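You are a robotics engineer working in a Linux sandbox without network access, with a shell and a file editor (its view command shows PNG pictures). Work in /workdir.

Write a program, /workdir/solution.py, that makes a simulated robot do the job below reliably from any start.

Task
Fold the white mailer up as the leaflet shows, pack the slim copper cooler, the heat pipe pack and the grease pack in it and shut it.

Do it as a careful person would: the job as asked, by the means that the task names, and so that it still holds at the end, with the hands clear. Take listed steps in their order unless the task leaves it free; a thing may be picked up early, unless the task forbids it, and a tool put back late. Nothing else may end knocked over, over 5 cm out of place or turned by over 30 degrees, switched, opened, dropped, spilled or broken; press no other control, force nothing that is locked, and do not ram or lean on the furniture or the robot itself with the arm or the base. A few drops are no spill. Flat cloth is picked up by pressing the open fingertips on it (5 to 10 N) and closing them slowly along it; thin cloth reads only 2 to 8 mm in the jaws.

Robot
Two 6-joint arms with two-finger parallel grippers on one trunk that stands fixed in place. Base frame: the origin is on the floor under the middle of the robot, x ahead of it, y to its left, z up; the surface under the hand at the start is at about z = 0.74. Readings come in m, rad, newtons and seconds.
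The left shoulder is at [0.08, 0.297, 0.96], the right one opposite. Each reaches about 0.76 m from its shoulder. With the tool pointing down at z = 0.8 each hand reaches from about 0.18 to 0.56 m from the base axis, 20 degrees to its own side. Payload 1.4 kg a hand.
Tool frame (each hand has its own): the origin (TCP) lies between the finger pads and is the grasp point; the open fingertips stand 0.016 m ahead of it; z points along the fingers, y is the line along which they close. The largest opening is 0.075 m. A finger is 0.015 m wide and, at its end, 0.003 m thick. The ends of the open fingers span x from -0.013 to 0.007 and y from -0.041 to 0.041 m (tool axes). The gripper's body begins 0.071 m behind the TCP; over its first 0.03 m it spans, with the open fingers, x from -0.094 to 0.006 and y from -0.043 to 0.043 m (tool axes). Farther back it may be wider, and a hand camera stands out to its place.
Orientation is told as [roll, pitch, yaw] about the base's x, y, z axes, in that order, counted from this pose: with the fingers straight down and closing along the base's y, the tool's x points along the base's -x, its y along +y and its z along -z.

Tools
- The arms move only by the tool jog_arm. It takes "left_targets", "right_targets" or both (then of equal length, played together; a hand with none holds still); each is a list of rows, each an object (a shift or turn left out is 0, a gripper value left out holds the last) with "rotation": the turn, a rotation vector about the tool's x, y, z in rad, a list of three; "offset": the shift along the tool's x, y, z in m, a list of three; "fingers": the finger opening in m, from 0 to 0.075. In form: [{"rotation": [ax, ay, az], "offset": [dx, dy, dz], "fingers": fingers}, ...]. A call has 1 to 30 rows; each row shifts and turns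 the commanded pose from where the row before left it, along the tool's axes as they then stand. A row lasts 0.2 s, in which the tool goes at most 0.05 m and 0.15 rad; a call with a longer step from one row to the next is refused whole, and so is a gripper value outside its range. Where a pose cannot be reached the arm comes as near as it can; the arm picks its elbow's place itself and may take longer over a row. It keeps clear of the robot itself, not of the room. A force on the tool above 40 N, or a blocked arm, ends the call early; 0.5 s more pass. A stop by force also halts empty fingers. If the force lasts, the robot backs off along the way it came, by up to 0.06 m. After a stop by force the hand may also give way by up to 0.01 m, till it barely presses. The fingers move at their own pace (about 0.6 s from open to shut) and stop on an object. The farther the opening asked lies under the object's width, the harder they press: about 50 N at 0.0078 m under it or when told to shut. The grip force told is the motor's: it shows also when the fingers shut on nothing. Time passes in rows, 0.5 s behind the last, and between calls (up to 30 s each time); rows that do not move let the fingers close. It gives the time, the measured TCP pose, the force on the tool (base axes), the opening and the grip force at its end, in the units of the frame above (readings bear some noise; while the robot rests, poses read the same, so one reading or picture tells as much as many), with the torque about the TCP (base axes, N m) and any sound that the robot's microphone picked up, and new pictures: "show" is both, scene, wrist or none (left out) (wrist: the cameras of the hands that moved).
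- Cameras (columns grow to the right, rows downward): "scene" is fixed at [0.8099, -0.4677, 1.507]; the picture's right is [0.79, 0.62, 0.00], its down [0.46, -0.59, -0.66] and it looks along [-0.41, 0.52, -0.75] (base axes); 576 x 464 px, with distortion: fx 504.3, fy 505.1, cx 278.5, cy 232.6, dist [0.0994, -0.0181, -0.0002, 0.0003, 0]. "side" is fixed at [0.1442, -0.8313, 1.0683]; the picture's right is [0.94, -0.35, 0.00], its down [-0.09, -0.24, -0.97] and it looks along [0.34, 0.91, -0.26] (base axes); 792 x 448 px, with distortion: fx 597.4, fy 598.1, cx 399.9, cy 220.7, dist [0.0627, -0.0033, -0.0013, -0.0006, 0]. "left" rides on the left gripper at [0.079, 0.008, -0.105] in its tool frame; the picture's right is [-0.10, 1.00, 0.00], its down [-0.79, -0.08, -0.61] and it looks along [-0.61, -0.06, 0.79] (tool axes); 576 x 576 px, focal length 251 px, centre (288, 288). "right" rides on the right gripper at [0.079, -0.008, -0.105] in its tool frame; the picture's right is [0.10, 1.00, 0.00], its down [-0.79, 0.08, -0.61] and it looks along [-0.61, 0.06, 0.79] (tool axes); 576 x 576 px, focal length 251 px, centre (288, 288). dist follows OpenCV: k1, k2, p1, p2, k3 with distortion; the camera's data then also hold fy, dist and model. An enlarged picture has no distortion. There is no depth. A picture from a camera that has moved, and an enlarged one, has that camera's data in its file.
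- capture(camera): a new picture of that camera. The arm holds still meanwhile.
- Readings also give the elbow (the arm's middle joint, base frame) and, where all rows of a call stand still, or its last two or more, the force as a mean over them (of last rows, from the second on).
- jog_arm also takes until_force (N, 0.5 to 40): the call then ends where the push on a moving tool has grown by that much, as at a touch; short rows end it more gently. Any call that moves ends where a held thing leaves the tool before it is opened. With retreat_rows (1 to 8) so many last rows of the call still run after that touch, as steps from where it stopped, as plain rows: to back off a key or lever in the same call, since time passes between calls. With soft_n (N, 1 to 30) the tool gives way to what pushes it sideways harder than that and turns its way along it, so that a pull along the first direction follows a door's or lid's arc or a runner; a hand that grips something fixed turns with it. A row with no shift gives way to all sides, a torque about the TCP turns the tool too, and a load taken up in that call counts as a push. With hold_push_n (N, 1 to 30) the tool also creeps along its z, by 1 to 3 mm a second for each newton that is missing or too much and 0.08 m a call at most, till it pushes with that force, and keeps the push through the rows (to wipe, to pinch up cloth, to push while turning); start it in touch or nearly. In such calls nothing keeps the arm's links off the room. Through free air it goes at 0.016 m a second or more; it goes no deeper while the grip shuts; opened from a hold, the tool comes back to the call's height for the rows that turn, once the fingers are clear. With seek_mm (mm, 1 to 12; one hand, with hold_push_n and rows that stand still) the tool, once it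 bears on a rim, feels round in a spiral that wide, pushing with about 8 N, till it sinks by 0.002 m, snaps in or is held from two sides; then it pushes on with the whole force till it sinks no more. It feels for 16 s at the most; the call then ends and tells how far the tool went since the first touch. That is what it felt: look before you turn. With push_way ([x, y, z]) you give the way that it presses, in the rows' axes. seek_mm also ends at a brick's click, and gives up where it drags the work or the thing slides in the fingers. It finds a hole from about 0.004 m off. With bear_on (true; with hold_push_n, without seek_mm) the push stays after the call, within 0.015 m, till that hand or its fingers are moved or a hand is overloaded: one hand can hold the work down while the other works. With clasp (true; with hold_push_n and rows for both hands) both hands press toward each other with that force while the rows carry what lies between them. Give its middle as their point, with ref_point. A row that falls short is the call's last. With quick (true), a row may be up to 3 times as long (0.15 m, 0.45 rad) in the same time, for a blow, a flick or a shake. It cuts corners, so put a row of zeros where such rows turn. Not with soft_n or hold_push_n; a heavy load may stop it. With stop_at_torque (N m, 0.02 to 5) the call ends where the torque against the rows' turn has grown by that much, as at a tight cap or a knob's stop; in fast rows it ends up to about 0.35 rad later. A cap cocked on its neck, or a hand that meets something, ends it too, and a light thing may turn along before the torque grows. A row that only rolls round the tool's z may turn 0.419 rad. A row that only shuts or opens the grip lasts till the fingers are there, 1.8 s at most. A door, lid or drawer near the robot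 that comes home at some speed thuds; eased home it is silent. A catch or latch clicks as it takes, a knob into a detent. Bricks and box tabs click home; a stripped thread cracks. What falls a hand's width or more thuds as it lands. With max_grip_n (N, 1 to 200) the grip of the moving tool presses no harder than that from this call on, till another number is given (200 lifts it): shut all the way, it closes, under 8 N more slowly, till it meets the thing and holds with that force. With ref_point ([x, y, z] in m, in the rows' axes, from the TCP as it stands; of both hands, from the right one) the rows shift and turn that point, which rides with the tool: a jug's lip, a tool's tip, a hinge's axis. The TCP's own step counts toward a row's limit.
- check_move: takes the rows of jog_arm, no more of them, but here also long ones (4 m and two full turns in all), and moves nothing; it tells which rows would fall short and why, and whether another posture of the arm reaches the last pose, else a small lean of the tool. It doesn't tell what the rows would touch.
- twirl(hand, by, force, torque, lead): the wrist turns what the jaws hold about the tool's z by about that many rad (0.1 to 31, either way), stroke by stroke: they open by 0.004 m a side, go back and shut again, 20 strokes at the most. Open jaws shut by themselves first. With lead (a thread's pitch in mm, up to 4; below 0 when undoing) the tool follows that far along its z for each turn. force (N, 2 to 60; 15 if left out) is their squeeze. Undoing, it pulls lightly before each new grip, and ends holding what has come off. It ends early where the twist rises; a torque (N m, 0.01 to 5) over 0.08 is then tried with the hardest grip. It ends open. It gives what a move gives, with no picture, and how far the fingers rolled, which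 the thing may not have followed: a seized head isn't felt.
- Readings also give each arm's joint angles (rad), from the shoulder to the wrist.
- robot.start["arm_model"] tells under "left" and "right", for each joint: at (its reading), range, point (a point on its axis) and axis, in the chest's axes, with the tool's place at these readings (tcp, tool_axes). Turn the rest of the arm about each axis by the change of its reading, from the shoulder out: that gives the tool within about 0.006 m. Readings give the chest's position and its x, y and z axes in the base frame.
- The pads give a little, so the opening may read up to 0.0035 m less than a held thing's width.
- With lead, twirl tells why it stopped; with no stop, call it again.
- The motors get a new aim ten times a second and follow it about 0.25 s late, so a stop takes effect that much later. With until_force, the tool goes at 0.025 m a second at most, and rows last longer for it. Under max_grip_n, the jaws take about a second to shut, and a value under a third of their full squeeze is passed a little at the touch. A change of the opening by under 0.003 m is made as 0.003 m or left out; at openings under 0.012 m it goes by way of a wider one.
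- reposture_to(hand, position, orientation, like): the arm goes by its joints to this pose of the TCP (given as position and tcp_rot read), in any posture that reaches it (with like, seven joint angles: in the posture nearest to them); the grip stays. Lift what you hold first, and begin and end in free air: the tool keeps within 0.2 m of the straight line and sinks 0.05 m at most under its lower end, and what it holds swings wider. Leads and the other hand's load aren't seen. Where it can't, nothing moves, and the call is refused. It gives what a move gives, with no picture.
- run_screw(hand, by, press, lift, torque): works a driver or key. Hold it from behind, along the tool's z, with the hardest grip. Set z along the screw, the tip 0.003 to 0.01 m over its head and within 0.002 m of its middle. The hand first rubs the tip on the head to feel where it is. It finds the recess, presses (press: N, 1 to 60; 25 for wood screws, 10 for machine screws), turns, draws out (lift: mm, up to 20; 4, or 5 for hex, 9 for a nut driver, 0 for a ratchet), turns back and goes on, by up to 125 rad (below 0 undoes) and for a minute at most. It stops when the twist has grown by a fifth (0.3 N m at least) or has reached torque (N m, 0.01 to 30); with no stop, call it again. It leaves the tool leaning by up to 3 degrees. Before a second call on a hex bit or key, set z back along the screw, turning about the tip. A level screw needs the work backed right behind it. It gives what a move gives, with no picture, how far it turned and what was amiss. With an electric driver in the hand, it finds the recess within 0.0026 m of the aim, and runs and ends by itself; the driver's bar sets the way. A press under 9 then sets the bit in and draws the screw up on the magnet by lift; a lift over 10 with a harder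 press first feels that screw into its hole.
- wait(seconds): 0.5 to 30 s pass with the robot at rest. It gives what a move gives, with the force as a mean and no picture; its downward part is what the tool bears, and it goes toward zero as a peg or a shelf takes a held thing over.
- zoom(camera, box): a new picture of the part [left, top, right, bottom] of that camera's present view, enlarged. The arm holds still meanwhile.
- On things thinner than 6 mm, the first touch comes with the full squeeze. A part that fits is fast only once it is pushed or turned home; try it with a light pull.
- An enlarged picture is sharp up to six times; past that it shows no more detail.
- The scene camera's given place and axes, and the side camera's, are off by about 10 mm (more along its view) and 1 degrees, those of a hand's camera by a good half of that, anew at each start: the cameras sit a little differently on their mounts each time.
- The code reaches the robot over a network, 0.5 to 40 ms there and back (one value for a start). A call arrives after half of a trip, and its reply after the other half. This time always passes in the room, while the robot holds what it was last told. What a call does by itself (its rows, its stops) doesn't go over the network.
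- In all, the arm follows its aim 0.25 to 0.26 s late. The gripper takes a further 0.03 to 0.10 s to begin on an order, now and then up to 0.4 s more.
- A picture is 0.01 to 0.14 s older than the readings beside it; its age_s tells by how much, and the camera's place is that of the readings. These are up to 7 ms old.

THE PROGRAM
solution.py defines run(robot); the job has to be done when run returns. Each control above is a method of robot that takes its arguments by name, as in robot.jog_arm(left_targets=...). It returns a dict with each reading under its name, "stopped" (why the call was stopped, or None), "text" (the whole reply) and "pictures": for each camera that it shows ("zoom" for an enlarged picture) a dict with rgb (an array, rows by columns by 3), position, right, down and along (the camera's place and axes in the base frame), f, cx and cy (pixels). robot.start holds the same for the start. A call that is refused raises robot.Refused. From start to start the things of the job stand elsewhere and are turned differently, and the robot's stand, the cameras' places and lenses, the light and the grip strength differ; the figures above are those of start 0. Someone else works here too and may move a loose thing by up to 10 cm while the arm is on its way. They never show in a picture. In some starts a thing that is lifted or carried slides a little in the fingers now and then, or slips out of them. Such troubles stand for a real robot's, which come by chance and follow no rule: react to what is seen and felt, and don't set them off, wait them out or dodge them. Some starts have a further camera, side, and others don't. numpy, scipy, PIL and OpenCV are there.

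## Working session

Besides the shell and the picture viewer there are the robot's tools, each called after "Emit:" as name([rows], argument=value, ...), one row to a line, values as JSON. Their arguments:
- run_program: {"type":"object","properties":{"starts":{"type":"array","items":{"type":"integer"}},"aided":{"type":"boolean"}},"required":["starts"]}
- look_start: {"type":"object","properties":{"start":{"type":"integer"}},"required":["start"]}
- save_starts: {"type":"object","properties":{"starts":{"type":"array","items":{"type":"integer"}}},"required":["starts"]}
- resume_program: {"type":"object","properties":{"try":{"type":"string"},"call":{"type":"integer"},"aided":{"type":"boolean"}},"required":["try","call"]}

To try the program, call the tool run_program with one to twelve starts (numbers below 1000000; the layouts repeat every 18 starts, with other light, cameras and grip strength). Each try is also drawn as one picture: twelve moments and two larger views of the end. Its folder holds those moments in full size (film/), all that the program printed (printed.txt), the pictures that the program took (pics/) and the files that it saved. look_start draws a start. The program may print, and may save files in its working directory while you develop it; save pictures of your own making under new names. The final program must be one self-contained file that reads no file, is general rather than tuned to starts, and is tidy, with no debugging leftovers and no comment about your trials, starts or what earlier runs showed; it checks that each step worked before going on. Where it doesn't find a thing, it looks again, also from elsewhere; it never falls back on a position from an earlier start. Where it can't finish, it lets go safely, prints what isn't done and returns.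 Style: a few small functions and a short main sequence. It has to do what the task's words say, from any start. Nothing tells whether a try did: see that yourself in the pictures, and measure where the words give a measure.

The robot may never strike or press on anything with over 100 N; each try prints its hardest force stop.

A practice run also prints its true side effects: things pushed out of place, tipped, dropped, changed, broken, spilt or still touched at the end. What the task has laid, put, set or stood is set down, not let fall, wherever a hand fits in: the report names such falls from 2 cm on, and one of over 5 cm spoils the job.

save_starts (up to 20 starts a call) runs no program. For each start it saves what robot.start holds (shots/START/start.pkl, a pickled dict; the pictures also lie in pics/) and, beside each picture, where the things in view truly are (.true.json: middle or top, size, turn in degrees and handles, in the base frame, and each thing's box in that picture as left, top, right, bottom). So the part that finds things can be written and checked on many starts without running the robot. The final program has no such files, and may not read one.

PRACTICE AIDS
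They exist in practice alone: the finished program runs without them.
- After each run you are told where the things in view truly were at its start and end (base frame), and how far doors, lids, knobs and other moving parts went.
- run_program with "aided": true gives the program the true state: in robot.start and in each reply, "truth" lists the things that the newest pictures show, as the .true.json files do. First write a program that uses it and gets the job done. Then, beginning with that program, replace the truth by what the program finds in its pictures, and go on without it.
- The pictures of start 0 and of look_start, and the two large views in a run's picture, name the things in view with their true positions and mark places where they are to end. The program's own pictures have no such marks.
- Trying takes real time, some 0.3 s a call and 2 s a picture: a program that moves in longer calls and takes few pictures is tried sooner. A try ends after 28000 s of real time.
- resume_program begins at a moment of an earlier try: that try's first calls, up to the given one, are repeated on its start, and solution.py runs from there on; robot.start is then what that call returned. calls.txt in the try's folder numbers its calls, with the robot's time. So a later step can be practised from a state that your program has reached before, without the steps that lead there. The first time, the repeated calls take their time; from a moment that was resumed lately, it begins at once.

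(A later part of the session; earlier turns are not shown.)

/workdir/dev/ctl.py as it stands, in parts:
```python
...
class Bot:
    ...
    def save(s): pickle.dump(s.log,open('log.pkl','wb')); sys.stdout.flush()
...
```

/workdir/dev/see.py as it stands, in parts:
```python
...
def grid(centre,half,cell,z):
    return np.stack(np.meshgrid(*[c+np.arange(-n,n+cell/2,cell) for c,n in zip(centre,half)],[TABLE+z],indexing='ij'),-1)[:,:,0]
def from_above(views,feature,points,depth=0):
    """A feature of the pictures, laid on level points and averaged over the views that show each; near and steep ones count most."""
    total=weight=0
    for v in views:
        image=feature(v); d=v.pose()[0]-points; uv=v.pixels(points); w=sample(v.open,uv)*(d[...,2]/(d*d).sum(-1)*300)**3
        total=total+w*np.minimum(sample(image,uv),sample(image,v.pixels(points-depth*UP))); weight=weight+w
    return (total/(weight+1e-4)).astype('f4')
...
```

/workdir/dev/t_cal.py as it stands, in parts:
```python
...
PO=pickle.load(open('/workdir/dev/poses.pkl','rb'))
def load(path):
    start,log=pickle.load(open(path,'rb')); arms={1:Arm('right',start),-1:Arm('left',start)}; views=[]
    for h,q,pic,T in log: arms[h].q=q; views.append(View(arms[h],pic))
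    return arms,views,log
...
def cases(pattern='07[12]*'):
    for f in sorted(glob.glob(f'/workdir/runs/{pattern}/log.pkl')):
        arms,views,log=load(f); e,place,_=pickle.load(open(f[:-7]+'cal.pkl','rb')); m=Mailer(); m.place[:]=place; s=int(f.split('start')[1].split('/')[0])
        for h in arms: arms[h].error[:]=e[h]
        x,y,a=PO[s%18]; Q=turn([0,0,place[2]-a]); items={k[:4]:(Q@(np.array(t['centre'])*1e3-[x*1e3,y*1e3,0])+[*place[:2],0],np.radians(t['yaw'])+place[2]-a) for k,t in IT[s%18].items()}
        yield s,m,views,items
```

```bash
cd /workdir; cat dev/steps.py
```

```text
from core import *
X,Y=np.array([1.,0,0]),np.array([0,1.,0])
def hand(out,camera,lean,tilt=0):
    """Tool axes: jaws across a crease, wrist tipped by tilt to the camera's side and then by lean outward."""
    return turn(np.radians(lean)*np.cross(UP,out))@axes(UP*cos(tilt)+camera*sin(tilt),camera)
def outer(R,out,grip):
    return np.sign(R[:,1]@out)*grip/2
def raised(pose,z):
    return pose._replace(point=np.r_[pose.point[:2],z],force=np.zeros(3))
def holder(h,x,y,lean=30,tilt=15,press=12):
    return Pose(np.array([x,y,2.]),hand(h*X,-Y,lean,tilt),0,0,-press*UP)
def rest(h): return Pose(np.array([h*270,-20,130.]),hand(h*X,-Y,10,0),0)

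def prise(b,h,name,hinge,out,camera,length,tilt=0,also={},top=34,hold=0):
    for attempt in range(4):
        if prise1(b,h,name,hinge,out,camera,length,tilt,also,top,hold): return
        b.look('side',hinge,80,True)
def prise1(b,h,name,hinge,out,camera,length,tilt,also,top,hold):
    grip=length-3; shut=length-28; k=outer(hand(out,camera,0,tilt),out,grip); axis=b.frame()[0]@np.cross(UP,out)
    at=lambda lean,z,grip=grip:Pose(hinge+out*(length+4)+z*UP+camera*(z<0)*tilt/5,hand(out,camera,lean,tilt),grip,k)
    b.swing({h:[at(5,60)],**also}); b.move({h:[at(5,8)]},settle=2)
    b.move({h:[at(5,-18)]},8); free=b.arm[h].moment@axis
    for lean in np.arange(2.8,-3,-0.6):
        b.move({h:[at(lean,-18)]},6); print('   lean',round(lean,1),np.round((b.arm[h].moment@axis-free)/grip*1e3,1))
        if (b.arm[h].moment@axis-free)/grip*1e3>7 or b.fake: break
    b.move({h:[at(lean,-18,shut)]},max_grip_n=10)
    w=length-7 if b.fake else b.arm[h].width; k=-np.sign(k)*w/2
    pivot=hinge+7*out if b.fake else b.tip(h,k); pivot[2]=-17; pivot+=camera*tilt/5
    roll=[Pose(pivot,hand(out,camera,-a,tilt),shut,k) for a in range(0,top-3,2)]
    b.move({h:roll},6); hold and b.wait(hold); b.look('side',hinge+out*30+20*UP,70); held=b.fake or b.arm[h].width>shut+3
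    z=(b.tip(h,k)[2] if held and not b.fake else 6)+1; loose=raised(roll[-1],z)
    b.move({h:[loose,loose,loose._replace(grip=length),raised(loose,z+3)._replace(grip=length)]},24)
    b.move({h:[raised(loose,55)._replace(grip=length)]},30,max_grip_n=200)
    b.angle[name]=14; return held

def press_down(b,h,hold,start,height=60):
    """Brings the pusher to its start and the other hand onto the base."""
    b.swing({h:[raised(start,height)],-h:[raised(hold,height)]})
    b.move({h:[raised(start,start.point[2]+8)],-h:[raised(hold,8)]},settle=1)
    b.move({h:[start],-h:[raised(hold,0),hold]},8)
    return hold._replace(point=b.tip(-h))
def overfold(b,h,name,at,stops,hold,view,height=60,away=None):
    """at(angle): the pusher's pose behind the panel at that angle."""
    hold=press_down(b,h,hold,at(stops[0]),height)
    stages=[{h:[at(a) for a in np.linspace(u,v,2+int((v-u)/12))[1:]],-h:[hold]} for u,v in zip(stops,stops[1:])]
    extra=b.track(stages,10); print('   extra',extra[h],extra[-h])
    b.angle[name]=stops[-1]; b.look('side',view+30*UP,80); b.wait(4)
    back=[at(a) for a in np.linspace(stops[-1]-10,95,5)]+[away or at(62)]; back=[p._replace(force=(p.force+extra[h])*max(0,1-i/4)*0.7) for i,p in enumerate(back)]
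    b.move({h:back},14)
    b.angle[name]=90; b.move({h:[raised(back[-1],110)],-h:[raised(hold,2),raised(hold,height)]})
    b.look('side',view+30*UP,80,True)

def front_wall(b):
    H=np.array([70,-56.5,0])
    prise(b,1,'front',H,-Y,X,67.5,also={-1:[rest(-1)]},top=38,hold=4); b.look('side',H,80,True); b.mark('fp')
    front_over(b)
def front_over(b):
    H=np.array([55,-56.5,0])
    def at(a):
        lean=np.interp(a,[13,45],[15,28]); R=hand(-Y,X,lean,np.interp(a,[13,100],[18,28]))
        u,z=(69.5,4.5) if a<5 else (67.5*cos(a)-15*sin(lean)-np.interp(a,[13,35],[4,7]),max(4.5,1.5+67.5*sin(a)-15*cos(lean))) if a<66 else (52*cos(a+3),1.5+52*sin(a+3))
        return Pose(H-u*Y+z*UP,R,75,outer(R,-Y,75),(Y*sin(a)+UP*cos(a))*np.interp(a,[15,40],[0,3.5]))
    overfold(b,1,'front',at,[0,15,24,36,50,68,90,110,128,140,150,154],holder(-1,-22,22,22,3,16),H)

def front_ear(b,h):
    H=np.array([h*90,-56.5,0]); R=lambda a:hand(h*X,-Y,np.interp(a,[-45,30],[44,52]),np.interp(a,[-45,0,150],[-18,-8,4]))
    def at(a):
        x,y=[np.interp(a,[-60,-45,-10,30,60,90,120,150],v) for v in([146,122,127,125,109,90,70,52],[-104,-101,-72,-44,-28,-22,-20,-28])]
        return Pose(np.array([h*x,y,15]),R(a),force=(Y*cos(a)-h*X*sin(a))*np.interp(a,[-30,0],[0,1.2]))
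    overfold(b,h,('front ear',h),at,[-60,-45,60,120,148,150],holder(-h,-h*35,0,12,3),H,110,at(90)._replace(point=np.array([h*118,-22,15])))

def back_ear(b,h):
    H=np.array([h*90,76,0])
    prise(b,h,('back ear',h),H,h*X,-Y,52.7,tilt=15,also={-h:[rest(-h)]}); b.look('side',H,80,True)
    R=hand(h*X,-Y,40,10); at=lambda a:Pose(H+h*X*(68.7 if a<5 else 45.7 if a<15 else 40.7*cos(a))+UP*(3.5 if a<15 else 1.5+40.7*sin(a)),R,force=(UP*cos(a)-h*X*sin(a))*np.interp(a,[10,30],[0,1.5]))
    overfold(b,h,('back ear',h),at,[0,10,90,152,154],holder(-h,-h*25,35,15,15),H)

def side_lift(b,h):
    H=np.array([h*168.2,0,0])
    prise(b,h,('inner',h),H,h*X,-Y,66.3,also={-h:[rest(-h)]}); b.look('side',H,80,True)

def on_back_ear(h,a,slant,grip=0,press=0):
    """A pinch on a back ear with the back wall at angle a; slant is the tool's angle to the wall's normal."""
    u,n=np.interp(slant,[-20,50],[36,32]),np.interp(slant,[-20,50],[30,28])
    return Pose(np.array([h*90,56.5+u*cos(a)-n*sin(a),1.5+u*sin(a)+n*cos(a)]),hand(h*X,-Y,0,a-slant),grip,0,-press*UP)
def drawn_back(pose,by):
    return pose._replace(point=pose.point-by*pose.axes[:,2],force=np.zeros(3))
def back_wall(b):
    held=None; V=np.array([0,80,50])
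    for h,a0,a1,slant in((-1,0,28,-9),(1,28,60,20),(-1,60,86,44)):
        start=on_back_ear(h,a0,slant,26); above=drawn_back(start,45)
        if not held: b.swing({h:[raised(above,130)],-h:[raised(drawn_back(on_back_ear(-h,28,20,26),45),130)]})
        b.move({h:[above]},settle=1); b.move({h:[start]},12,settle=1)
        b.move({h:[start._replace(grip=0)]*3}); b.look('side',V,120)
        if held: b.move({-h:[held._replace(grip=26)]*3+[drawn_back(held,50)._replace(grip=26)],h:[on_back_ear(h,a0,slant,0,4)]})
        b.angle['back']=a1
        b.move({h:[on_back_ear(h,a,slant,0,4) for a in np.linspace(a0,a1,5)]},10); held=on_back_ear(h,a1,slant); b.look('side',V,120)
    b.keep=on_back_ear(h,a1,slant,0,8); b.move({h:[b.keep]}); b.look('side',V,120,True)

def rolling(h,x,z,lean,grip,fx=0,fz=0):
    R=hand(h*X,-Y,lean,np.interp(z,[5,60],[12,24]) if x>150 else 24)
    return Pose(np.array([h*x,-8,z]),R,grip,-outer(R,h*X,grip),np.array([h*fx,0,fz]))
def side_roll(b,h):
    V=np.array([h*120,0,60]); A=b.angle
    def up(a):
        r=np.interp(a,[0,20,60,100],[135,131,126,121])
        return rolling(h,93.3+r*cos(a),3.5+r*sin(a),np.interp(a,[0,40],[50,44]),round(np.interp(a,[55,95],[0,70])),-0.9*sin(a),0.9*cos(a))
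    def over(a):
        r=np.interp(a,[40,90],[52,29]); lean=np.interp(a,[20,90,130],[44,40,28]); f=115/r; x=93.3-r*sin(a)-1.5*cos(a)
        return rolling(h,x,69.5+r*cos(a)+1.5*sin(a),lean,round(np.interp(a,[40,80],[70,35]) if a<80 else max(28,(94.8-x)/cos(lean))),-f*cos(min(a,90)),-f*sin(a))
    def down(a):
        lean=np.interp(a,[48,60,70],[28,14,2]); r=np.interp(a,[48,66],[23,62]); x=86.4-r*cos(a)-1.5*sin(a)
        return rolling(h,x,68.7-r*sin(a)+1.5*cos(a),lean,round((94.8-x)/cos(lean)),0,-110/r*cos(a))
    start=rolling(h,250,3.5,50,0)
    b.move({h:[raised(start,70)]},30); b.move({h:[raised(start,10)]},settle=1); b.move({h:[start,rolling(h,228,3.5,50,0)]},8)
    A['outer',h]=90; b.move({h:[up(a) for a in np.linspace(0,98,16)[1:]]},14); b.look('side',V,130)
    A['top',h]=90; b.move({h:[over(a) for a in np.linspace(8,130,13)[1:]]},10); b.look('side',V,130)
    A['inner',h]=70; b.move({h:[down(a) for a in np.linspace(48,70,9)[1:]]},10); b.look('side',V,130)
    seat(b,h)
def on_side(h,z,grip,press=0): return rolling(h,89.9,z,0,grip,0,-press)._replace(finger=0)
def seat(b,h):
    V=np.array([h*90,0,50]); b.angle['inner',h]=90
    b.move({h:[on_side(h,10,0)]*3},6); b.look('side',V,70)
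    b.move({h:[on_side(h,10,0)]*3},6,max_grip_n=6)
    b.move({h:[on_side(h,6,0,12)]*2},6); b.look('side',V,70)
    b.move({h:[on_side(h,10,0)]+[on_side(h,10,26)]*2+[drawn_back(on_side(h,10,26),85)]},max_grip_n=200)
    p=Pose(np.array([h*87,-20,72]),hand(h*X,-Y,0,20),0)
    b.move({h:[raised(p,85)]*3},settle=1)
    b.move({h:[p,p._replace(force=-17*UP)]},6); b.move({h:[p,raised(p,90)]}); b.look('side',V,70,True)
def take_side(b,h):
    b.move({h:[drawn_back(on_side(h,25,28),62)]},settle=1); b.move({h:[on_side(h,25,28)]},12)
    b.move({h:[on_side(h,25,0)]*3+[on_side(h,25,0,7)]})

def to_mailer(b,p):
    M,o=b.frame(); return M.T@(np.array(p,float)-o)
def reachable(b,h,pose):
    return b.arm[h].posture(*b.target(pose))[1]<0.5
def grasps(b,centre,along,width):
    for lean in(20,30,12,38,45):
        for h in sorted((1,-1),key=lambda h:-h*centre[0]):
            for u in(along,-along):
                pose=Pose(np.r_[centre[:2],3+lean/12],axes(UP*cos(lean)+u*sin(lean),u),width+22)
                if all(reachable(b,h,p) for p in(raised(pose,70),pose._replace(point=pose.point+8*Y))): return h,lean,pose
def pack(b,centre,along,width,level):
    h,lean,pick=grasps(b,centre,along,width); print('  grasp',h,lean)
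    put=Pose(np.array([0,0,pick.point[2]+3+16*level]),axes(UP*cos(lean)+h*X*sin(lean),h*X),0)
    gate=put._replace(point=np.array([h*200,-10,125]))
    b.swing({h:[raised(pick,110)],-h:[rest(-h)]}); b.move({h:[raised(pick,35)]}); centre=centre+(level==2)*(b.frame()[0].T@[30,5,0]); h,lean,pick=grasps(b,centre,along,width); put=put._replace(axes=axes(UP*cos(lean)+h*X*sin(lean),h*X),point=np.array([0,0,pick.point[2]+3+16*level])); b.move({h:[raised(pick,30)]},settle=1); b.move({h:[pick]},10,settle=1)
    shut=pick._replace(grip=0); b.move({h:[shut]*6},max_grip_n=12); b.move({h:[raised(shut,70)]},20)
    b.swing({h:[gate]}); b.move({h:[raised(put,110)]},30)
    b.track([{h:[raised(put,z)]} for z in(100,put.point[2]+25,put.point[2]+8)]+[{h:[raised(put,put.point[2]-4)]}],12)
    b.look('side',np.array([0,0,50]),150); free=put._replace(grip=width+10)
    b.move({h:[free]*3+[raised(free,110),gate._replace(grip=width+10)]},25,max_grip_n=200)

LID=np.array([0,59,69.5])
def along(a): return UP*cos(a)-Y*sin(a)
def on_rim(h,y=-12,x=88.5): return Pose(np.array([h*x,y,72.]),hand(h*X,-Y,55,15),0,0,-16*UP)
def hold_rim(b,h,also={}):
    p=on_rim(h); b.swing({h:[drawn_back(raised(p,90),70),raised(p,90)],**also},settle=1); b.move({h:[raised(p,72),p]},8)
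def leave_rim(b,h):
    p=on_rim(h); b.move({h:[raised(p,72),raised(p,90),drawn_back(raised(p,90),70)]},25)
def on_wing(h,a,grip=0,lean=29,lid=4):
    out=h*X*cos(a)+along(lid+90)*sin(a)
    return Pose(LID+h*82*X+68*along(lid)+43*out,axes(along(lid)*cos(lean)+out*sin(lean),out),grip)
def wing(b,h,most=150):
    V=LID+60*UP; start=on_wing(h,0,36,lid=0)
    hold_rim(b,-h,{h:[drawn_back(start,110),drawn_back(start,45)]}); b.move({h:[drawn_back(start,45)]},settle=1); b.move({h:[start]},12)
    b.move({h:[start._replace(grip=0)]*3}); b.look('side',V,150); b.angle['wing',h]=most; b.angle['lid']=4
    b.move({h:[on_wing(h,a) for a in np.linspace(0,most,16)]},14); b.look('side',V,150); b.wait(4)
    b.angle['wing',h]=88; b.move({h:[on_wing(h,a) for a in np.linspace(most,90,7)]},20)
    free=on_wing(h,90,30); b.move({h:[free]*2+[drawn_back(free,50)]},25); b.look('side',V,150,True)
    b.swing({h:[drawn_back(on_wing(h,20,30),110)]}); leave_rim(b,-h)
def on_flap(h,lid,flap,grip=0,lean=30,x=45,r=38):
    d=along(lid+flap)
    return Pose(LID+h*x*X+109.5*along(lid)+r*d,axes(d*cos(lean)+h*X*sin(lean),h*X-d),grip)
def flap_path(h,stops,**k):
    return [on_flap(h,*p,**k) for u,v in zip(stops,stops[1:]) for p in np.linspace(u,v,2+int(abs(np.subtract(u,v)).max()/12))[1:]]
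def crease_flap(b,h=1,lid=-80,flap=105):
    V=LID+60*UP; start=on_flap(h,0,0,44)
    b.swing({h:[drawn_back(start,45)._replace(point=start.point+[h*100,0,50]),drawn_back(start,45)]},settle=1); b.move({h:[start]},12)
    b.move({h:[start._replace(grip=0)]*3}); b.look('side',V,150); b.angle['lid'],b.angle['flap']=lid,flap
    b.move({h:flap_path(h,[(0,0),(0,25),(lid,flap)])},14); b.look('side',V,150); b.wait(4)
    end=lid*.6+4,flap*.6-4; b.angle['lid'],b.angle['flap']=end
    b.move({h:flap_path(h,[(lid,flap),end])},20)
    free=on_flap(h,*end,44); b.move({h:[free]*2+[drawn_back(free,45),drawn_back(free,45)._replace(point=free.point+[h*120,-60,40])]},25); b.look('side',V,150,True)
def hook(h,lid,flap,gap=0,push=0,r=35,slack=0):
    """One fingertip on the flap's outside; from 25 degrees on, the other on the lid's."""
    n=along(lid+flap+90); R=hand(-Y,h*X,26,25); p=LID-h*20*X+109.5*along(lid)+r*along(lid+flap)-(1.5+gap)*n
    m=along(max(lid,26)-90); span=(LID+109.5*along(lid)+1.5*m-p)@m/(along(-64)@m)
    grip=round(np.interp(lid,[-42,0,26],[10,span+12,span])+slack)
    return Pose(p,R,grip,outer(R,-Y,grip),push*along(lid+180+np.interp(flap,[58,90],[-32,0])))
def on_lid(h,a,grip,tilt,press=0,s=80,gap=0):
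    R=hand(-Y,h*X,tilt,25)
    return Pose(LID-h*20*X+s*along(a)-(3+gap)*along(a+90),R,grip,-outer(R,-Y,grip),press*along(a+90))
def shut(b,h=1,lid=-42,flap=58):
    V=LID+30*UP; start=hook(h,lid,flap,24); up=drawn_back(start,45)
    hold_rim(b,-h,{h:[up._replace(point=up.point+[h*120,-30,20]),up]}); b.move({h:[start]},12); b.look('scene',V,150)
    stops=[(lid,flap,10,0),(-20,72,3,1),(5,88,0,2),(24,100,0,2.5),(36,112,0,3.5),(46,120,0,3.5),(58,120,0,3.5),(70,116,0,3.5)]
    stages=[{h:[hook(h,l,f,g,p) for l,f,g,p in np.linspace(u,v,4)[1:]]} for u,v in zip(stops,stops[1:])]
    for st,(l,f,_,_) in zip(stages,stops[1:]):
        if b.fake: b.angle['lid'],b.angle['flap']=l,f; b.move(st); print(st[h][-1].grip)
    extra=b.track(stages,10,after=lambda e:(print('   extra',e[h]),b.look('side',V,150))); b.mark('hk')
    w=stages[-1][h][-1].grip
    b.move({h:[on_lid(h,70,w+15,20,1.5),on_lid(h,74,70,10,2)]},6); b.look('side',V,150)
    b.angle['lid'],b.angle['flap']=90,90
    b.move({h:[on_lid(h,a,70,8,3) for a in(80,85,90)]+[on_lid(h,92,70,8,9)]},6); b.look('side',V,150); b.wait(4)
    b.move({h:[on_lid(h,90,70,8,gap=g) for g in(0,30,90)]},10); b.look('side',V,150); leave_rim(b,-h); b.swing({1:[rest(1)],-1:[rest(-1)]}); b.wait(5); b.look('side',V,150)
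```

```bash
cd /workdir; cat dev/devh.py; echo ------; cat dev/survey0.py; echo ------; cat dev/t_cal.py; echo ------; cat solution.py; echo ------; cat dev/fk.py dev/o.sh dev/show.sh dev/mont.py; echo -----; cat dev/t_it2.py dev/t_prep.py
```

```text
import sys,pickle,os,glob
from core import *
from PIL import Image
from blank import project
np.set_printoptions(precision=1,suppress=True,linewidth=200)
TN={'front wall':'front','back wall':'back','lid':'lid','tuck flap':'flap'}
for w,s in(('right',1),('left',-1)):
    for a,b in(('front ear','front ear'),('back ear','back ear'),('outer wall','outer'),('wall top','top'),('inner wall','inner'),('lid wing','wing')): TN[w+' '+a]=(b,s)
def sh(k): return k[0].upper()+(k[1] if k=='flap' else '') if isinstance(k,str) else ''.join(w[0] for w in k[0].split())+'+-'[k[1]<0]
def gpoints(g):
    t=[0,10,22,39,51,58,70]; xm=[-5,-11,-20,-40,-60,-80,-98]; th=[2.5,5,8,12,16,18,20]; P=[]; lab=[]
    for k in(1,-1):
        for d in np.arange(0,80,4.):
            x0=np.interp(d,t,xm); T=np.interp(d,t,th)
            for x in np.linspace(x0,7,int((7-x0)/4)+2):
                for y in(0,T*np.interp(x,[x0,max(x0+1,-10)],[.4,1])): P.append((x,k*(g/2+y),16-d)); lab.append('f%+d t%d'%(k,d))
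    W=max(43,g/2+22)
    for x in np.linspace(-94,6,21):
        for y in np.linspace(-W,W,21):
            for d in(80 if abs(y)>43 else 87,100): P.append((x,y,16-d)); lab.append('rail')
    for a in range(0,360,12):
        for d in range(100,211,8): P.append((-44+29*cos(a),29*sin(a),16-d)); lab.append('cyl')
        for d in range(210,250,8): P.append((-44+42*cos(a),42*sin(a),16-d)); lab.append('wrist')
    for x in np.linspace(70,100,6):
        for y in np.linspace(-18,18,6):
            for d in(108,124,140): P.append((x,y,16-d)); lab.append('cam')
    for x in range(-15,80,5): P.append((x,0,-125)); lab.append('stalk')
    return np.array(P),lab
def pdist(P,poly):
    A=np.array(poly,float); B=np.roll(A,-1,0); d=B-A; v=P[:,None,:2]-A
    t=np.clip((v*d).sum(2)/(d*d).sum(1),0,1); e=np.linalg.norm(v-t[...,None]*d,axis=2).min(1)
    c=((A[:,1]>P[:,1:2])!=(B[:,1]>P[:,1:2]))&(P[:,:1]<A[:,0]+d[:,0]*(P[:,1:2]-A[:,1])/np.where(d[:,1]==0,1e-9,d[:,1]))
    return np.hypot(np.where(c.sum(1)%2,0,e),P[:,2]-1.5)-1.5
class Counter:
    def __init__(s,r,n): s.r=r; s.n=n; s.start=r.start
    def __getattr__(s,k):
        f=getattr(s.r,k)
        def g(**a): s.n+=1; return f(**a)
        return g
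class Dev(Hands):
    fake=False; k=0; verbose=True; shown={}
    def move(s,poses,*a,**k):
        r=Hands.move(s,poses,*a,**k); s.report(poses); return r
    def swing(s,poses,*a,**k):
        r=Hands.swing(s,poses,*a,**k); s.report(poses); return r
    def take(s,r):
        for l in r['text'].split('\n'):
            if any(w in l.lower() for w in('sound','click','thud','heard')): print('   SOUND',l[:120])
        return Hands.take(s,r)
    def report(s,poses):
        if not s.verbose: return
        for h,p in poses.items():
            a=s.arm[h]; p=p[-1]
            if s.fake: print(' LR'[(h+3)//2],np.round(p.point),'q',np.degrees(a.goal).round().astype(int).tolist(),s.clear(h))
            else: print(' LR'[(h+3)//2],np.round(p.point),'e',s.tip(h,p.finger)-p.point,'F',(s.frame()[0].T@a.force).round(),'w %.1f/%.0f t %.0f'%(a.width,a.squeeze,s.reply['clock']))
    def cloud(s,h,q=None):
        a=s.arm[h]; p,R=a.true(a.goal if q is None else q); G,lab=gpoints(a.grip); W=[G@R.T+p]
        p0,_,P,A=a.chain(a.goal if q is None else q); P=P+p-p0; c=P[4]+A[4]*((P[5]-P[4])@A[4]); u=A[4]*np.sign(A[4]@(P[3]-P[2])); v=np.cross(u,R[:,2])
        H=[c+t*u+r*(v*cos(k)+R[:,2]*sin(k)) for t in range(0,105,8) for k in range(0,360,15) for r in([33] if t<100 else [10,22,33])]
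        d=unit(P[3]-P[2]); v=unit(np.cross(d,UP)); w=np.cross(d,v)
        F=[P[3]-t*d+36*(v*cos(k)+w*sin(k)) for t in range(-30,200,12) for k in range(0,360,20)]
        return np.vstack(W+[H,F]),lab+['motor']*len(H)+['arm']*len(F)
    def clear(s,h):
        W,lab=s.cloud(h); M,o=s.frame(); P=(W-o)@M; out=[]; deep=np.array([not(l[0]=='f' and int(l.split('t')[1])<9) for l in lab])
        for n,(R,t) in panel_frames(s.angle).items():
            d=pdist((P-t)@R,PANELS[n].outline)+np.where(deep,0,0 if abs(R[2,2])<.999 else 99)
            d=d+np.where(P[:,2]<12,99*(abs(R[2,2])>.999),0); i=d.argmin()
            if d[i]<7: out.append('%s:%.0f(%s)'%(sh(n),d[i],lab[i]))
        d=np.linalg.norm(np.maximum(W[:,[0,2]]-[172,850],0),axis=1); i=d.argmin()
        if d[i]<10: out.append('BEAM:%.0f(%s)'%(d[i] if d[i] else (W[:,0]-172)[d==0].min(),lab[i]))
        body=np.array([l[0]!='f' for l in lab]); 
        if P[body,2].min()<25: out.append('TABLE:%.0f'%P[body,2].min())
        from scipy.spatial import cKDTree
        d=cKDTree(s.cloud(-h)[0]).query(W)[0].min()
        if d<45: out.append('ARM:%.0f'%d)
        return ' '.join(out)
    def play(s,paths,settle,**o):
        if not s.fake: return Hands.play(s,paths,settle,**o)
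        for h,p in paths.items():
            a=s.arm[h]; a.q=a.goal=a.aim=p[-1][0]; a.grip=a.width=p[-1][2]
        s.time+=0.7+0.2*max(map(len,paths.values()))+settle*.7
        return True
    def wait(s,t):
        if s.fake: s.time+=t
        else: s.take(s.robot.wait(seconds=t))
    def look(s,cam,pt=None,half=100,sync=False):
        if s.fake: return
        s.k+=1; name=f'e{s.k:02d}'; M,o=s.frame()
        if cam in(1,-1):
            p,R=s.arm[cam].true(); sg=-cam; cam=s.arm[cam].name
            c=dict(position=(p+R@[79,8*sg,-105])/1e3,right=R@[-.1*sg,1,0],down=R@[-.79,-.08*sg,-.61],along=R@[-.61,-.06*sg,.79],f=251,cx=288,cy=288); H=W=576
        else: c=s.start['pictures'][cam]; H,W=c['rgb'].shape[:2]
        if pt is None: r=s.robot.capture(camera=cam); pic=r['pictures'][cam]
        else:
            P=(o+M@pt)/1e3; u,v=project(c,P); k=c['f']*half/1e3/((P-c['position'])@c['along'])
            r=s.robot.zoom(camera=cam,box=[int(max(0,u-k)),int(max(0,v-k)),int(min(W,u+k)),int(min(H,v+k))]); pic=r['pictures']['zoom']
        Image.fromarray(pic['rgb']).save(name+'.png'); T=r.get('truth',[])
        pickle.dump((cam,pic,T,{h:a.q for h,a in s.arm.items()},s.place.copy()),open(name+'.pkl','wb'))
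        now={TN[t['name'][13:]]:t['now'] for t in T if 'now' in t}; s.now=now; m=[t for t in T if t['name']=='white mailer']
        print('  >>',name,' '.join(f'{sh(k)}={v:.0f}' for k,v in sorted(now.items(),key=lambda kv:sh(kv[0])) if abs(v-s.shown.get(k,0))>0.9),'|',*[(t['centre'],t['yaw'],t['tilt']) for t in m])
        s.shown={**s.shown,**{k:v for k,v in now.items() if abs(v-s.shown.get(k,0))>0.9}}
        if sync and m:
            new=np.r_[np.array(m[0]['centre'][:2])*1e3,np.radians(m[0]['yaw'])]; d=new-s.place; d[2]=(d[2]+np.pi)%(2*np.pi)-np.pi
            s.place=s.place+np.where(abs(d)>[.7,.7,.011],d,0)
        sys.stdout.flush(); return now
    def mark(s,name):
        if s.fake: print('-----',name,round(s.time)); return
        r=s.robot; s.calls=r.n; s.robot=None; s.reply=dict(s.reply,pictures=None); s.where=os.path.basename(os.getcwd())
        pickle.dump(s,open(f'/workdir/dev/marks/{name}.pkl','wb')); s.robot=r; print('----- MARK',name,s.where,'call',r.n); sys.stdout.flush()
def begin(robot,mark=None,start=4,cx=None):
    if robot is not None: sys.stdout=open('out.txt','w')
    if mark and robot is not None:
        b=pickle.load(open(f'/workdir/dev/marks/{mark}.pkl','rb')); b.robot=Counter(robot,b.calls); b.k=0
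        for a in b.arm.values():
            if not hasattr(a,'bend'): a.bend=np.zeros(6); a.push=np.zeros(3)
        return b
    st=pickle.load(open(f'/workdir/shots/{start}/start.pkl','rb')); b=Dev(robot and Counter(robot,0),st); b.start=st; b.angle={k:0 for k in PANELS}
    c=pickle.load(open('/workdir/dev/cal4.pkl','rb'))
    for a in b.arm.values(): a.error=c[a.name].copy(); a.error[6:9]*=1e3; a.error[11:14]*=1e3
    x,y,a=pickle.load(open('/workdir/dev/poses.pkl','rb'))[start]; b.place=np.array([cx or x*1e3,y*1e3,a]); b.fake=robot is None; b.time=0
    return b
------
from steps import *
LOOKS=[(130,290,250,0,0,0),(150,400,250,0,25,0),(380,420,230,10,25,0),(380,290,240,10,5,0),(240,350,100,0,0,0),(220,400,130,-15,15,0),(100,450,110,5,40,0),(150,400,90,40,10,0),(120,300,100,50,-10,0),(150,290,110,15,12,80),(130,390,150,25,25,90),(120,400,180,25,10,-40)]
def look_pose(h,x,y,z,lean,tilt,roll):
    return Pose(np.array([h*x,y,z]),hand(h*X,-Y,lean,tilt)@turn([0,0,-h*np.radians(roll)]),75)
------
import sys,pickle,time,glob; sys.path.insert(0,'/workdir/dev')
from see import *
from PIL import Image
np.set_printoptions(precision=1,suppress=True,linewidth=200)
PO=pickle.load(open('/workdir/dev/poses.pkl','rb'))
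def load(path):
    start,log=pickle.load(open(path,'rb')); arms={1:Arm('right',start),-1:Arm('left',start)}; views=[]
    for h,q,pic,T in log: arms[h].q=q; views.append(View(arms[h],pic))
    return arms,views,log
def draw(views,name='/workdir/pics/m.png',cols=8,w=240):
    T=[]
    for v in views:
        im=np.clip(v.rgb*.8,0,255).astype('u1').copy(); uv,seen,_=v.debug
        for p in uv: cv2.circle(im,tuple(np.round(p).astype(int).tolist()),2+(w<300),(255,0,0),-1)
        for p in seen: cv2.circle(im,tuple(np.round(p).astype(int).tolist()),1+(w<300),(0,0,255),-1)
        T.append(cv2.resize(im,(w,w),interpolation=cv2.INTER_AREA))
    T+=[T[0]*0]*(-len(T)%cols); Image.fromarray(np.vstack([np.hstack(T[i:i+cols]) for i in range(0,len(T),cols)])).save(name)
def calibrate(arms,views,verbose=True):
    m=Mailer(); m.place[0]=400; t=time.time(); sc=search(m,views[:8],range(0,360,6)); p0=m.place.copy(); t1=time.time()
    tips={a:fingertips([v for v in views if v.arm is a]) for a in arms.values()}
    fit(m,views[:8],(40,30,20,10),tips=tips); r,H=fit(m,views,(30,20,12,7,4,3),tips=tips)
    if verbose:
        print('search',round(sc,2),p0*[1,1,57.3],'fit',m.place*[1,1,57.3],'t',round(t1-t),round(time.time()-t1))
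        for a in arms.values():
            V=[v for v in views if v.arm is a]
            print('  ',a.name,np.degrees(a.error[:6]),a.error[6:9],np.degrees(a.error[9:11]),a.error[11:14],np.degrees(a.error[14:]),'tips',tips[a]())
            print('      in',[int((abs(x)<1.5).sum()) for x,v in zip(r,views) if v.arm is a],'rms %.2f'%np.std(np.concatenate([x[abs(x)<1.5] for x,v in zip(r,views) if v.arm is a])),'slip',np.std([v.slip*[1,1,1,573,573,573] for v in V],0),'level %.2f'%V[0].level)
    return m
if __name__=='__main__':
    for f in sys.argv[1:]:
        arms,views,log=load(f); s=int(f.split('start')[1].split('/')[0]); print(s,np.array(PO[s%18])*[1e3,1e3,57.3]); m=calibrate(arms,views)
    draw(views)
IT=pickle.load(open('/workdir/dev/items.pkl','rb'))
def cases(pattern='07[12]*'):
    for f in sorted(glob.glob(f'/workdir/runs/{pattern}/log.pkl')):
        arms,views,log=load(f); e,place,_=pickle.load(open(f[:-7]+'cal.pkl','rb')); m=Mailer(); m.place[:]=place; s=int(f.split('start')[1].split('/')[0])
        for h in arms: arms[h].error[:]=e[h]
        x,y,a=PO[s%18]; Q=turn([0,0,place[2]-a]); items={k[:4]:(Q@(np.array(t['centre'])*1e3-[x*1e3,y*1e3,0])+[*place[:2],0],np.radians(t['yaw'])+place[2]-a) for k,t in IT[s%18].items()}
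        yield s,m,views,items
------
import sys; sys.path.insert(0,'/workdir/dev')
from survey0 import *
import pickle
def run(robot):
    sys.stdout=open('out.txt','w')
    b=Hands(robot,robot.start); b.place=np.array([0,0,-np.pi/2]); log=[]
    for L in LOOKS:
        b.swing({h:[look_pose(h,*L)] for h in(1,-1)}); q={h:b.arm[h].q.copy() for h in(1,-1)}; b.take(robot.wait(seconds=0.5))
        for h in(1,-1):
            a=b.arm[h]; r=robot.capture(camera=a.name); print(h,np.degrees(a.q-q[h]).round(2),r['pictures'][a.name]['age_s'])
            log.append((h,a.q.copy(),r['pictures'][a.name],r.get('truth')))
    pickle.dump((robot.start,log),open('log.pkl','wb'))
------
import sys; sys.path.insert(0,'/workdir/dev')
from devh import *; from steps import *
b=begin(None,cx=float(sys.argv[1]))
exec(sys.argv[2])
#!/bin/bash
cd /workdir; d=$(ls -d runs/* | tail -1); echo $d; grep -E "${1:-.}" $d/out.txt | cut -c1-${2:-140}
#!/bin/bash
# show.sh cols width
cd /workdir; d=$(ls -dt runs/* | head -1); cd $d; cut -c1-170 out.txt | tail -${3:-80}; python3 ../../dev/mont.py /workdir/pics/m.png ${1:-4} ${2:-400} $(ls e??.png | tail -${4:-30})
import sys
from PIL import Image, ImageDraw
# usage: mont.py out cols width files...
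out,cols,w=sys.argv[1],int(sys.argv[2]),int(sys.argv[3]); fs=sys.argv[4:]
ims=[Image.open(f).convert('RGB') for f in fs]
ims=[i.resize((w,int(i.size[1]*w/i.size[0])),Image.LANCZOS) for i in ims]
h=max(i.size[1] for i in ims); rows=(len(ims)+cols-1)//cols
W=Image.new('RGB',(w*cols,h*rows))
for j,i in enumerate(ims):
    ImageDraw.Draw(i).text((3,3),fs[j].split('/')[-1],fill=(255,255,0)); W.paste(i,((j%cols)*w,(j//cols)*h))
W.save(out)
-----
from t_cal import *
import see
T=[]
for s,m,views,items in cases():
    t=time.time(); out=[]
    for it in ITEMS:
        c,a=items[it.name[:4]]; sc,p,ang=find_item(it,views[:8])
        V=[v for v in views if 60<v.pixels(c).min() and v.pixels(c).max()<516 and v.pixels(c)[1]<230 and np.linalg.norm(v.pose()[0]-c)<400]
        one=[find_item(it,[v],c[:2]+[40,30],(120,120)) for v in V]
        print(s,it.name[:4],'%.2f'%sc,(p-c)[:2],'%.1f'%((ang-np.degrees(a)+90)%180-90),'|',*['%.2f%s%.0f'%(o[0],(o[1]-c)[:2].round().astype(int),(o[2]-np.degrees(a)+90)%180-90) for o in one])
    G=grid((470,0),(380,660),3,0); T.append((from_above(views[:8],lambda v:v.card,G)[::-1,::-1]*127+128).astype('u1'))
    for it in ITEMS: T.append((from_above(views[:8],lambda v:np.clip(it.tint(v.hue[...,0],v.hue[...,1]),0,1),G+16*UP)[::-1,::-1]*255).astype('u1'))
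Image.fromarray(np.vstack([np.hstack(T[i:i+4]) for i in range(0,len(T),4)])).resize((1400,1410)).save('/workdir/pics/m.png')
from t_cal import *
import os
for f in sorted(glob.glob('/workdir/runs/*/log.pkl')):
    if int(f.split('runs/')[1][:3])<71 or os.path.exists(f[:-7]+'cal.pkl'): continue
    arms,views,log=load(f); m=calibrate(arms,views,False); pickle.dump(({h:a.error for h,a in arms.items()},m.place,[v.slip for v in views]),open(f[:-7]+'cal.pkl','wb'))
```

```bash
cd /workdir; ls runs | tail -30; ls runs/072_start4; cat runs/072_start4/printed.txt | head -40; ls dev/marks; python -c "
import pickle
d=pickle.load(open('shots/9/start.pkl','rb'))
print(d.keys())
print(d['text'][:1500])
"; cat shots/9/pics/*scene*.true.json | head -120
```

```text
055_start4
056_start4
057_start4
058_start4
059_start4
060_start4
061_start4
062_start4
063_start4
064_start4
065_start4
066_start4
067_start4
068_start4
069_start4
070_start0
070_start11
070_start12
070_start17
070_start2
070_start3
070_start7
070_start9
071_start11
072_start0
072_start12
072_start3
072_start4
072_start7
072_start9
cal.pkl
calls.txt
film
film.png
log.pkl
out.txt
pics
printed.txt
solution.py
be1.pkl
be2.pkl
bw.pkl
cf.pkl
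fe1.pkl
fe2.pkl
fp.pkl
fw.pkl
hk.pkl
pk.pkl
r0.pkl
r1.pkl
r2.pkl
ru.pkl
sl.pkl
sq.pkl
wg.pkl
dict_keys(['stopped', 'text', 'clock', 'left_position', 'left_tcp_rot', 'left_ft_force', 'left_moment', 'left_grip_width', 'left_finger_force', 'left_joint angles', 'left_elbow', 'right_position', 'right_tcp_rot', 'right_ft_force', 'right_moment', 'right_grip_width', 'right_finger_force', 'right_joint angles', 'right_elbow', 'chest position', 'chest axes', 'pictures', 'arm_model'])
clock: 0.0
left_position: [0.3338, 0.3947, 0.9835]
left_tcp_rot: [0.023, -0.009, -0.021]
left_ft_force: [0.0, -1.2, 1.0]
left_moment: [-0.02, -0.05, 0.0]
left_grip_width: 0.075
left_finger_force: 0.2
left_joint angles: [-0.278, 0.213, 0.0, 1.574, 1.339, 1.59, -0.298]
left_elbow: [0.1328, 0.3209, 1.2181]
right_position: [0.2701, -0.0062, 0.9777]
right_tcp_rot: [0.011, 0.002, 0.019]
right_ft_force: [-0.2, -0.5, 0.1]
right_moment: [0.0, -0.02, 0.01]
right_grip_width: 0.075
right_finger_force: 0.3
right_joint angles: [0.855, 0.456, 0.0, 1.272, 1.407, 1.562, 0.836]
right_elbow: [0.149, -0.197, 1.1972]
chest position: [0.0, 0.0002, 0.9601]
chest axes: [[1.0, -0.0002, 0.0], [0.0002, 1.0, 0.0], [0.0, 0.0, 1.0]]
{"time_s": 0.0, "things": [{"name": "white mailer", "centre": [0.435, 0.132, 0.741], "size": [0.186, 0.113, 0.003], "yaw": 150.0, "tilt": 0, "foot_top_z": [0.74, 0.743], "box": [269, 210, 368, 251]}, {"name": "slim copper cooler", "centre": [0.475, 0.448, 0.748], "size": [0.08, 0.05, 0.016], "yaw": -98.0, "tilt": 0, "foot_top_z": [0.74, 0.756]}, {"name": "white mailer inside", "top": [0.433, 0.128, 0.743], "size": [0.142, 0.086], "yaw": 150.0}, {"name": "heat pipe pack", "centre": [0.307, -0.225, 0.748], "size": [0.12, 0.036, 0.016], "yaw": 76.0, "tilt": 0, "foot_top_z": [0.74, 0.756], "box": [329, 351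, 380, 436]}, {"name": "grease pack", "centre": [0.294, 0.363, 0.748], "size": [0.1, 0.028, 0.016], "yaw": 178.0, "tilt": 0, "foot_top_z": [0.74, 0.756], "box": [223, 176, 239, 190]}, {"name": "white mailer right lid wing", "centre": [0.252, 0.031, 0.741], "handles": [[0.225, 0.035, 0.741]], "moves": "turns", "axis": [0.5, 0.86, 0.0], "pivot": [0.275, 0.02, 0.741], "now": 0.0, "shut_open": [90.0, 0.0], "box": [227, 267, 269, 307]}, {"name": "white mailer lid", "centre": [0.345, -0.023, 0.741], "moves": "turns", "axis": [-0.86, 0.5, 0.0], "pivot": [0.373, 0.024, 0.741], "now": -0.0, "shut_open": [90.0, 0.0], "box": [259, 267, 362, 321]}, {"name": "white mailer tuck flap", "centre": [0.302, -0.097, 0.741], "handles": [[0.291, -0.116, 0.741]], "moves": "turns", "axis": [-0.86, 0.5, 0.0], "pivot": [0.317, -0.07, 0.741], "now": -0.0, "shut_open": [90.0, 0.0], "box": [258, 310, 359, 349]}, {"name": "white mailer right back ear", "centre": [0.291, 0.113, 0.741], "handles": [[0.276, 0.126, 0.741]], "moves": "turns", "axis": [0.5, 0.86, 0.0], "pivot": [0.312, 0.098, 0.741], "now": 0.0, "shut_open": [90.0, 0.0], "box": [238, 242, 270, 266]}, {"name": "white mailer back wall", "centre": [0.39, 0.054, 0.741], "moves": "turns", "axis": [-0.86, 0.5, 0.0], "pivot": [0.407, 0.083, 0.741], "now": -0.0, "shut_open": [90.0, 0.0], "box": [264, 243, 366, 276]}, {"name": "white mailer right front ear", "centre": [0.381, 0.267, 0.741], "handles": [[0.362, 0.273, 0.741]], "moves": "turns", "axis": [0.5, 0.86, 0.0], "pivot": [0.404, 0.256, 0.741], "now": -0.0, "shut_open": [90.0, 0.0], "box": [253, 193, 282, 210]}, {"name": "white mailer right inner wall", "centre": [0.261, 0.233, 0.741], "handles": [[0.239, 0.246, 0.741]], "moves": "turns", "axis": [0.5, 0.86, 0.0], "pivot": [0.29, 0.217, 0.741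], "now": 0.0, "shut_open": [90.0, 0.0], "box": [219, 207, 240, 240]}, {"name": "white mailer right wall top", "centre": [0.293, 0.215, 0.741], "moves": "turns", "axis": [0.5, 0.86, 0.0], "pivot": [0.296, 0.213, 0.741], "now": 0.0, "shut_open": [90.0, 0.0], "box": [231, 208, 244, 240]}, {"name": "white mailer left lid wing", "centre": [0.438, -0.077, 0.741], "handles": [[0.454, -0.1, 0.741]], "moves": "turns", "axis": [-0.5, -0.86, 0.0], "pivot": [0.417, -0.063, 0.741], "now": 0.0, "shut_open": [90.0, 0.0], "box": [361, 275, 398, 318]}, {"name": "white mailer right outer wall", "centre": [0.325, 0.196, 0.741], "moves": "turns", "axis": [0.5, 0.86, 0.0], "pivot": [0.355, 0.179, 0.741], "now": -0.0, "shut_open": [90.0, 0.0], "box": [232, 207, 276, 244]}, {"name": "white mailer left back ear", "centre": [0.49, -0.003, 0.741], "handles": [[0.508, -0.009, 0.741]], "moves": "turns", "axis": [-0.5, -0.86, 0.0], "pivot": [0.467, 0.008, 0.741], "now": 0.0, "shut_open": [90.0, 0.0], "box": [365, 251, 396, 275]}]}
```

```bash
cd /workdir; which black yapf autopep8 ruff pyflakes; cat > dev/t_map.py <<'E'
from t_cal import *
T=[]
for s,m,views,items in cases():
    G=grid((470,0),(380,660),4,0)
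    im=np.stack([from_above(views[:8],lambda v:v.rgb[...,c].copy(),G) for c in range(3)],-1)[::-1,::-1].astype('u1').copy()
    cv2.putText(im,str(s),(5,15),0,.5,(255,0,0)); T.append(im)
    T.append(np.repeat((from_above(views[:8],lambda v:v.card,G)[::-1,::-1]*127+128).astype('u1')[...,None],3,2))
T+=[T[0]*0]*(-len(T)%4)
Image.fromarray(np.vstack([np.hstack(T[i:i+4]) for i in range(0,len(T),4)])).save('/workdir/pics/m.png')
E
cd dev; python t_map.py; python -c "
import pickle,numpy as np
IT=pickle.load(open('items.pkl','rb')); PO=pickle.load(open('poses.pkl','rb'))
for s in range(18): print(s,(np.array(PO[s])*[1e3,1e3,57.3]).round().astype(int),*[(k[:1],int(t['centre'][0]*1e3),int(t['centre'][1]*1e3),int(t['yaw'])%180) for k,t in sorted(IT[s].items())])
"
```

```text
0 [306  29 -98] ('g', 486, 250, 165) ('h', 433, -296, 123) ('s', 273, 392, 142)
1 [445  72 -66] ('g', 463, 380, 34) ('h', 628, -268, 1) ('s', 456, 494, 56)
2 [ 361  120 -117] ('g', 441, 445, 110) ('h', 463, -206, 33) ('s', 249, 358, 7)
3 [ 456  -10 -116] ('g', 441, 235, 131) ('h', 641, -262, 83) ('s', 630, 434, 148)
4 [359  13 -91] ('g', 633, 233, 7) ('h', 448, -297, 148) ('s', 464, 322, 128)
5 [392  32 -93] ('g', 650, 385, 117) ('h', 497, -260, 36) ('s', 448, 376, 29)
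6 [310 -23 -90] ('g', 473, 328, 173) ('h', 398, -367, 46) ('s', 554, 188, 171)
7 [ 420   -9 -144] ('g', 464, 262, 144) ('h', 460, -437, 26) ('s', 383, 181, 0)
8 [ 442 -104  -73] ('g', 594, 268, 51) ('h', 656, -367, 158) ('s', 593, 163, 162)
9 [435 132 150] ('g', 294, 363, 178) ('h', 307, -225, 76) ('s', 475, 448, 82)
10 [ 441   51 -139] ('g', 369, 236, 60) ('h', 500, -340, 127) ('s', 525, 319, 169)
11 [394  74  95] ('g', 455, 414, 38) ('h', 391, -262, 59) ('s', 273, 380, 152)
12 [473 -92   5] ('g', 586, 291, 14) ('h', 487, -336, 19) ('s', 350, 232, 120)
13 [370 -59 -86] ('g', 648, 148, 102) ('h', 608, -358, 34) ('s', 502, 341, 111)
14 [329  82 -99] ('g', 481, 334, 14) ('h', 615, -246, 95) ('s', 627, 226, 80)
15 [ 406  -28 -108] ('g', 544, 212, 116) ('h', 506, -347, 85) ('s', 375, 226, 90)
16 [ 364   11 -128] ('g', 480, 293, 4) ('h', 586, -291, 153) ('s', 664, 292, 9)
17 [ 329 -156  -36] ('g', 549, 224, 176) ('h', 315, -380, 13) ('s', 306, 162, 149)which: no black in (/usr/local/sbin:/usr/local/bin:/usr/sbin:/usr/bin:/sbin:/bin)
which: no yapf in (/usr/local/sbin:/usr/local/bin:/usr/sbin:/usr/bin:/sbin:/bin)
which: no autopep8 in (/usr/local/sbin:/usr/local/bin:/usr/sbin:/usr/bin:/sbin:/bin)
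which: no ruff in (/usr/local/sbin:/usr/local/bin:/usr/sbin:/usr/bin:/sbin:/bin)
which: no pyflakes in (/usr/local/sbin:/usr/local/bin:/usr/sbin:/usr/bin:/sbin:/bin)
```

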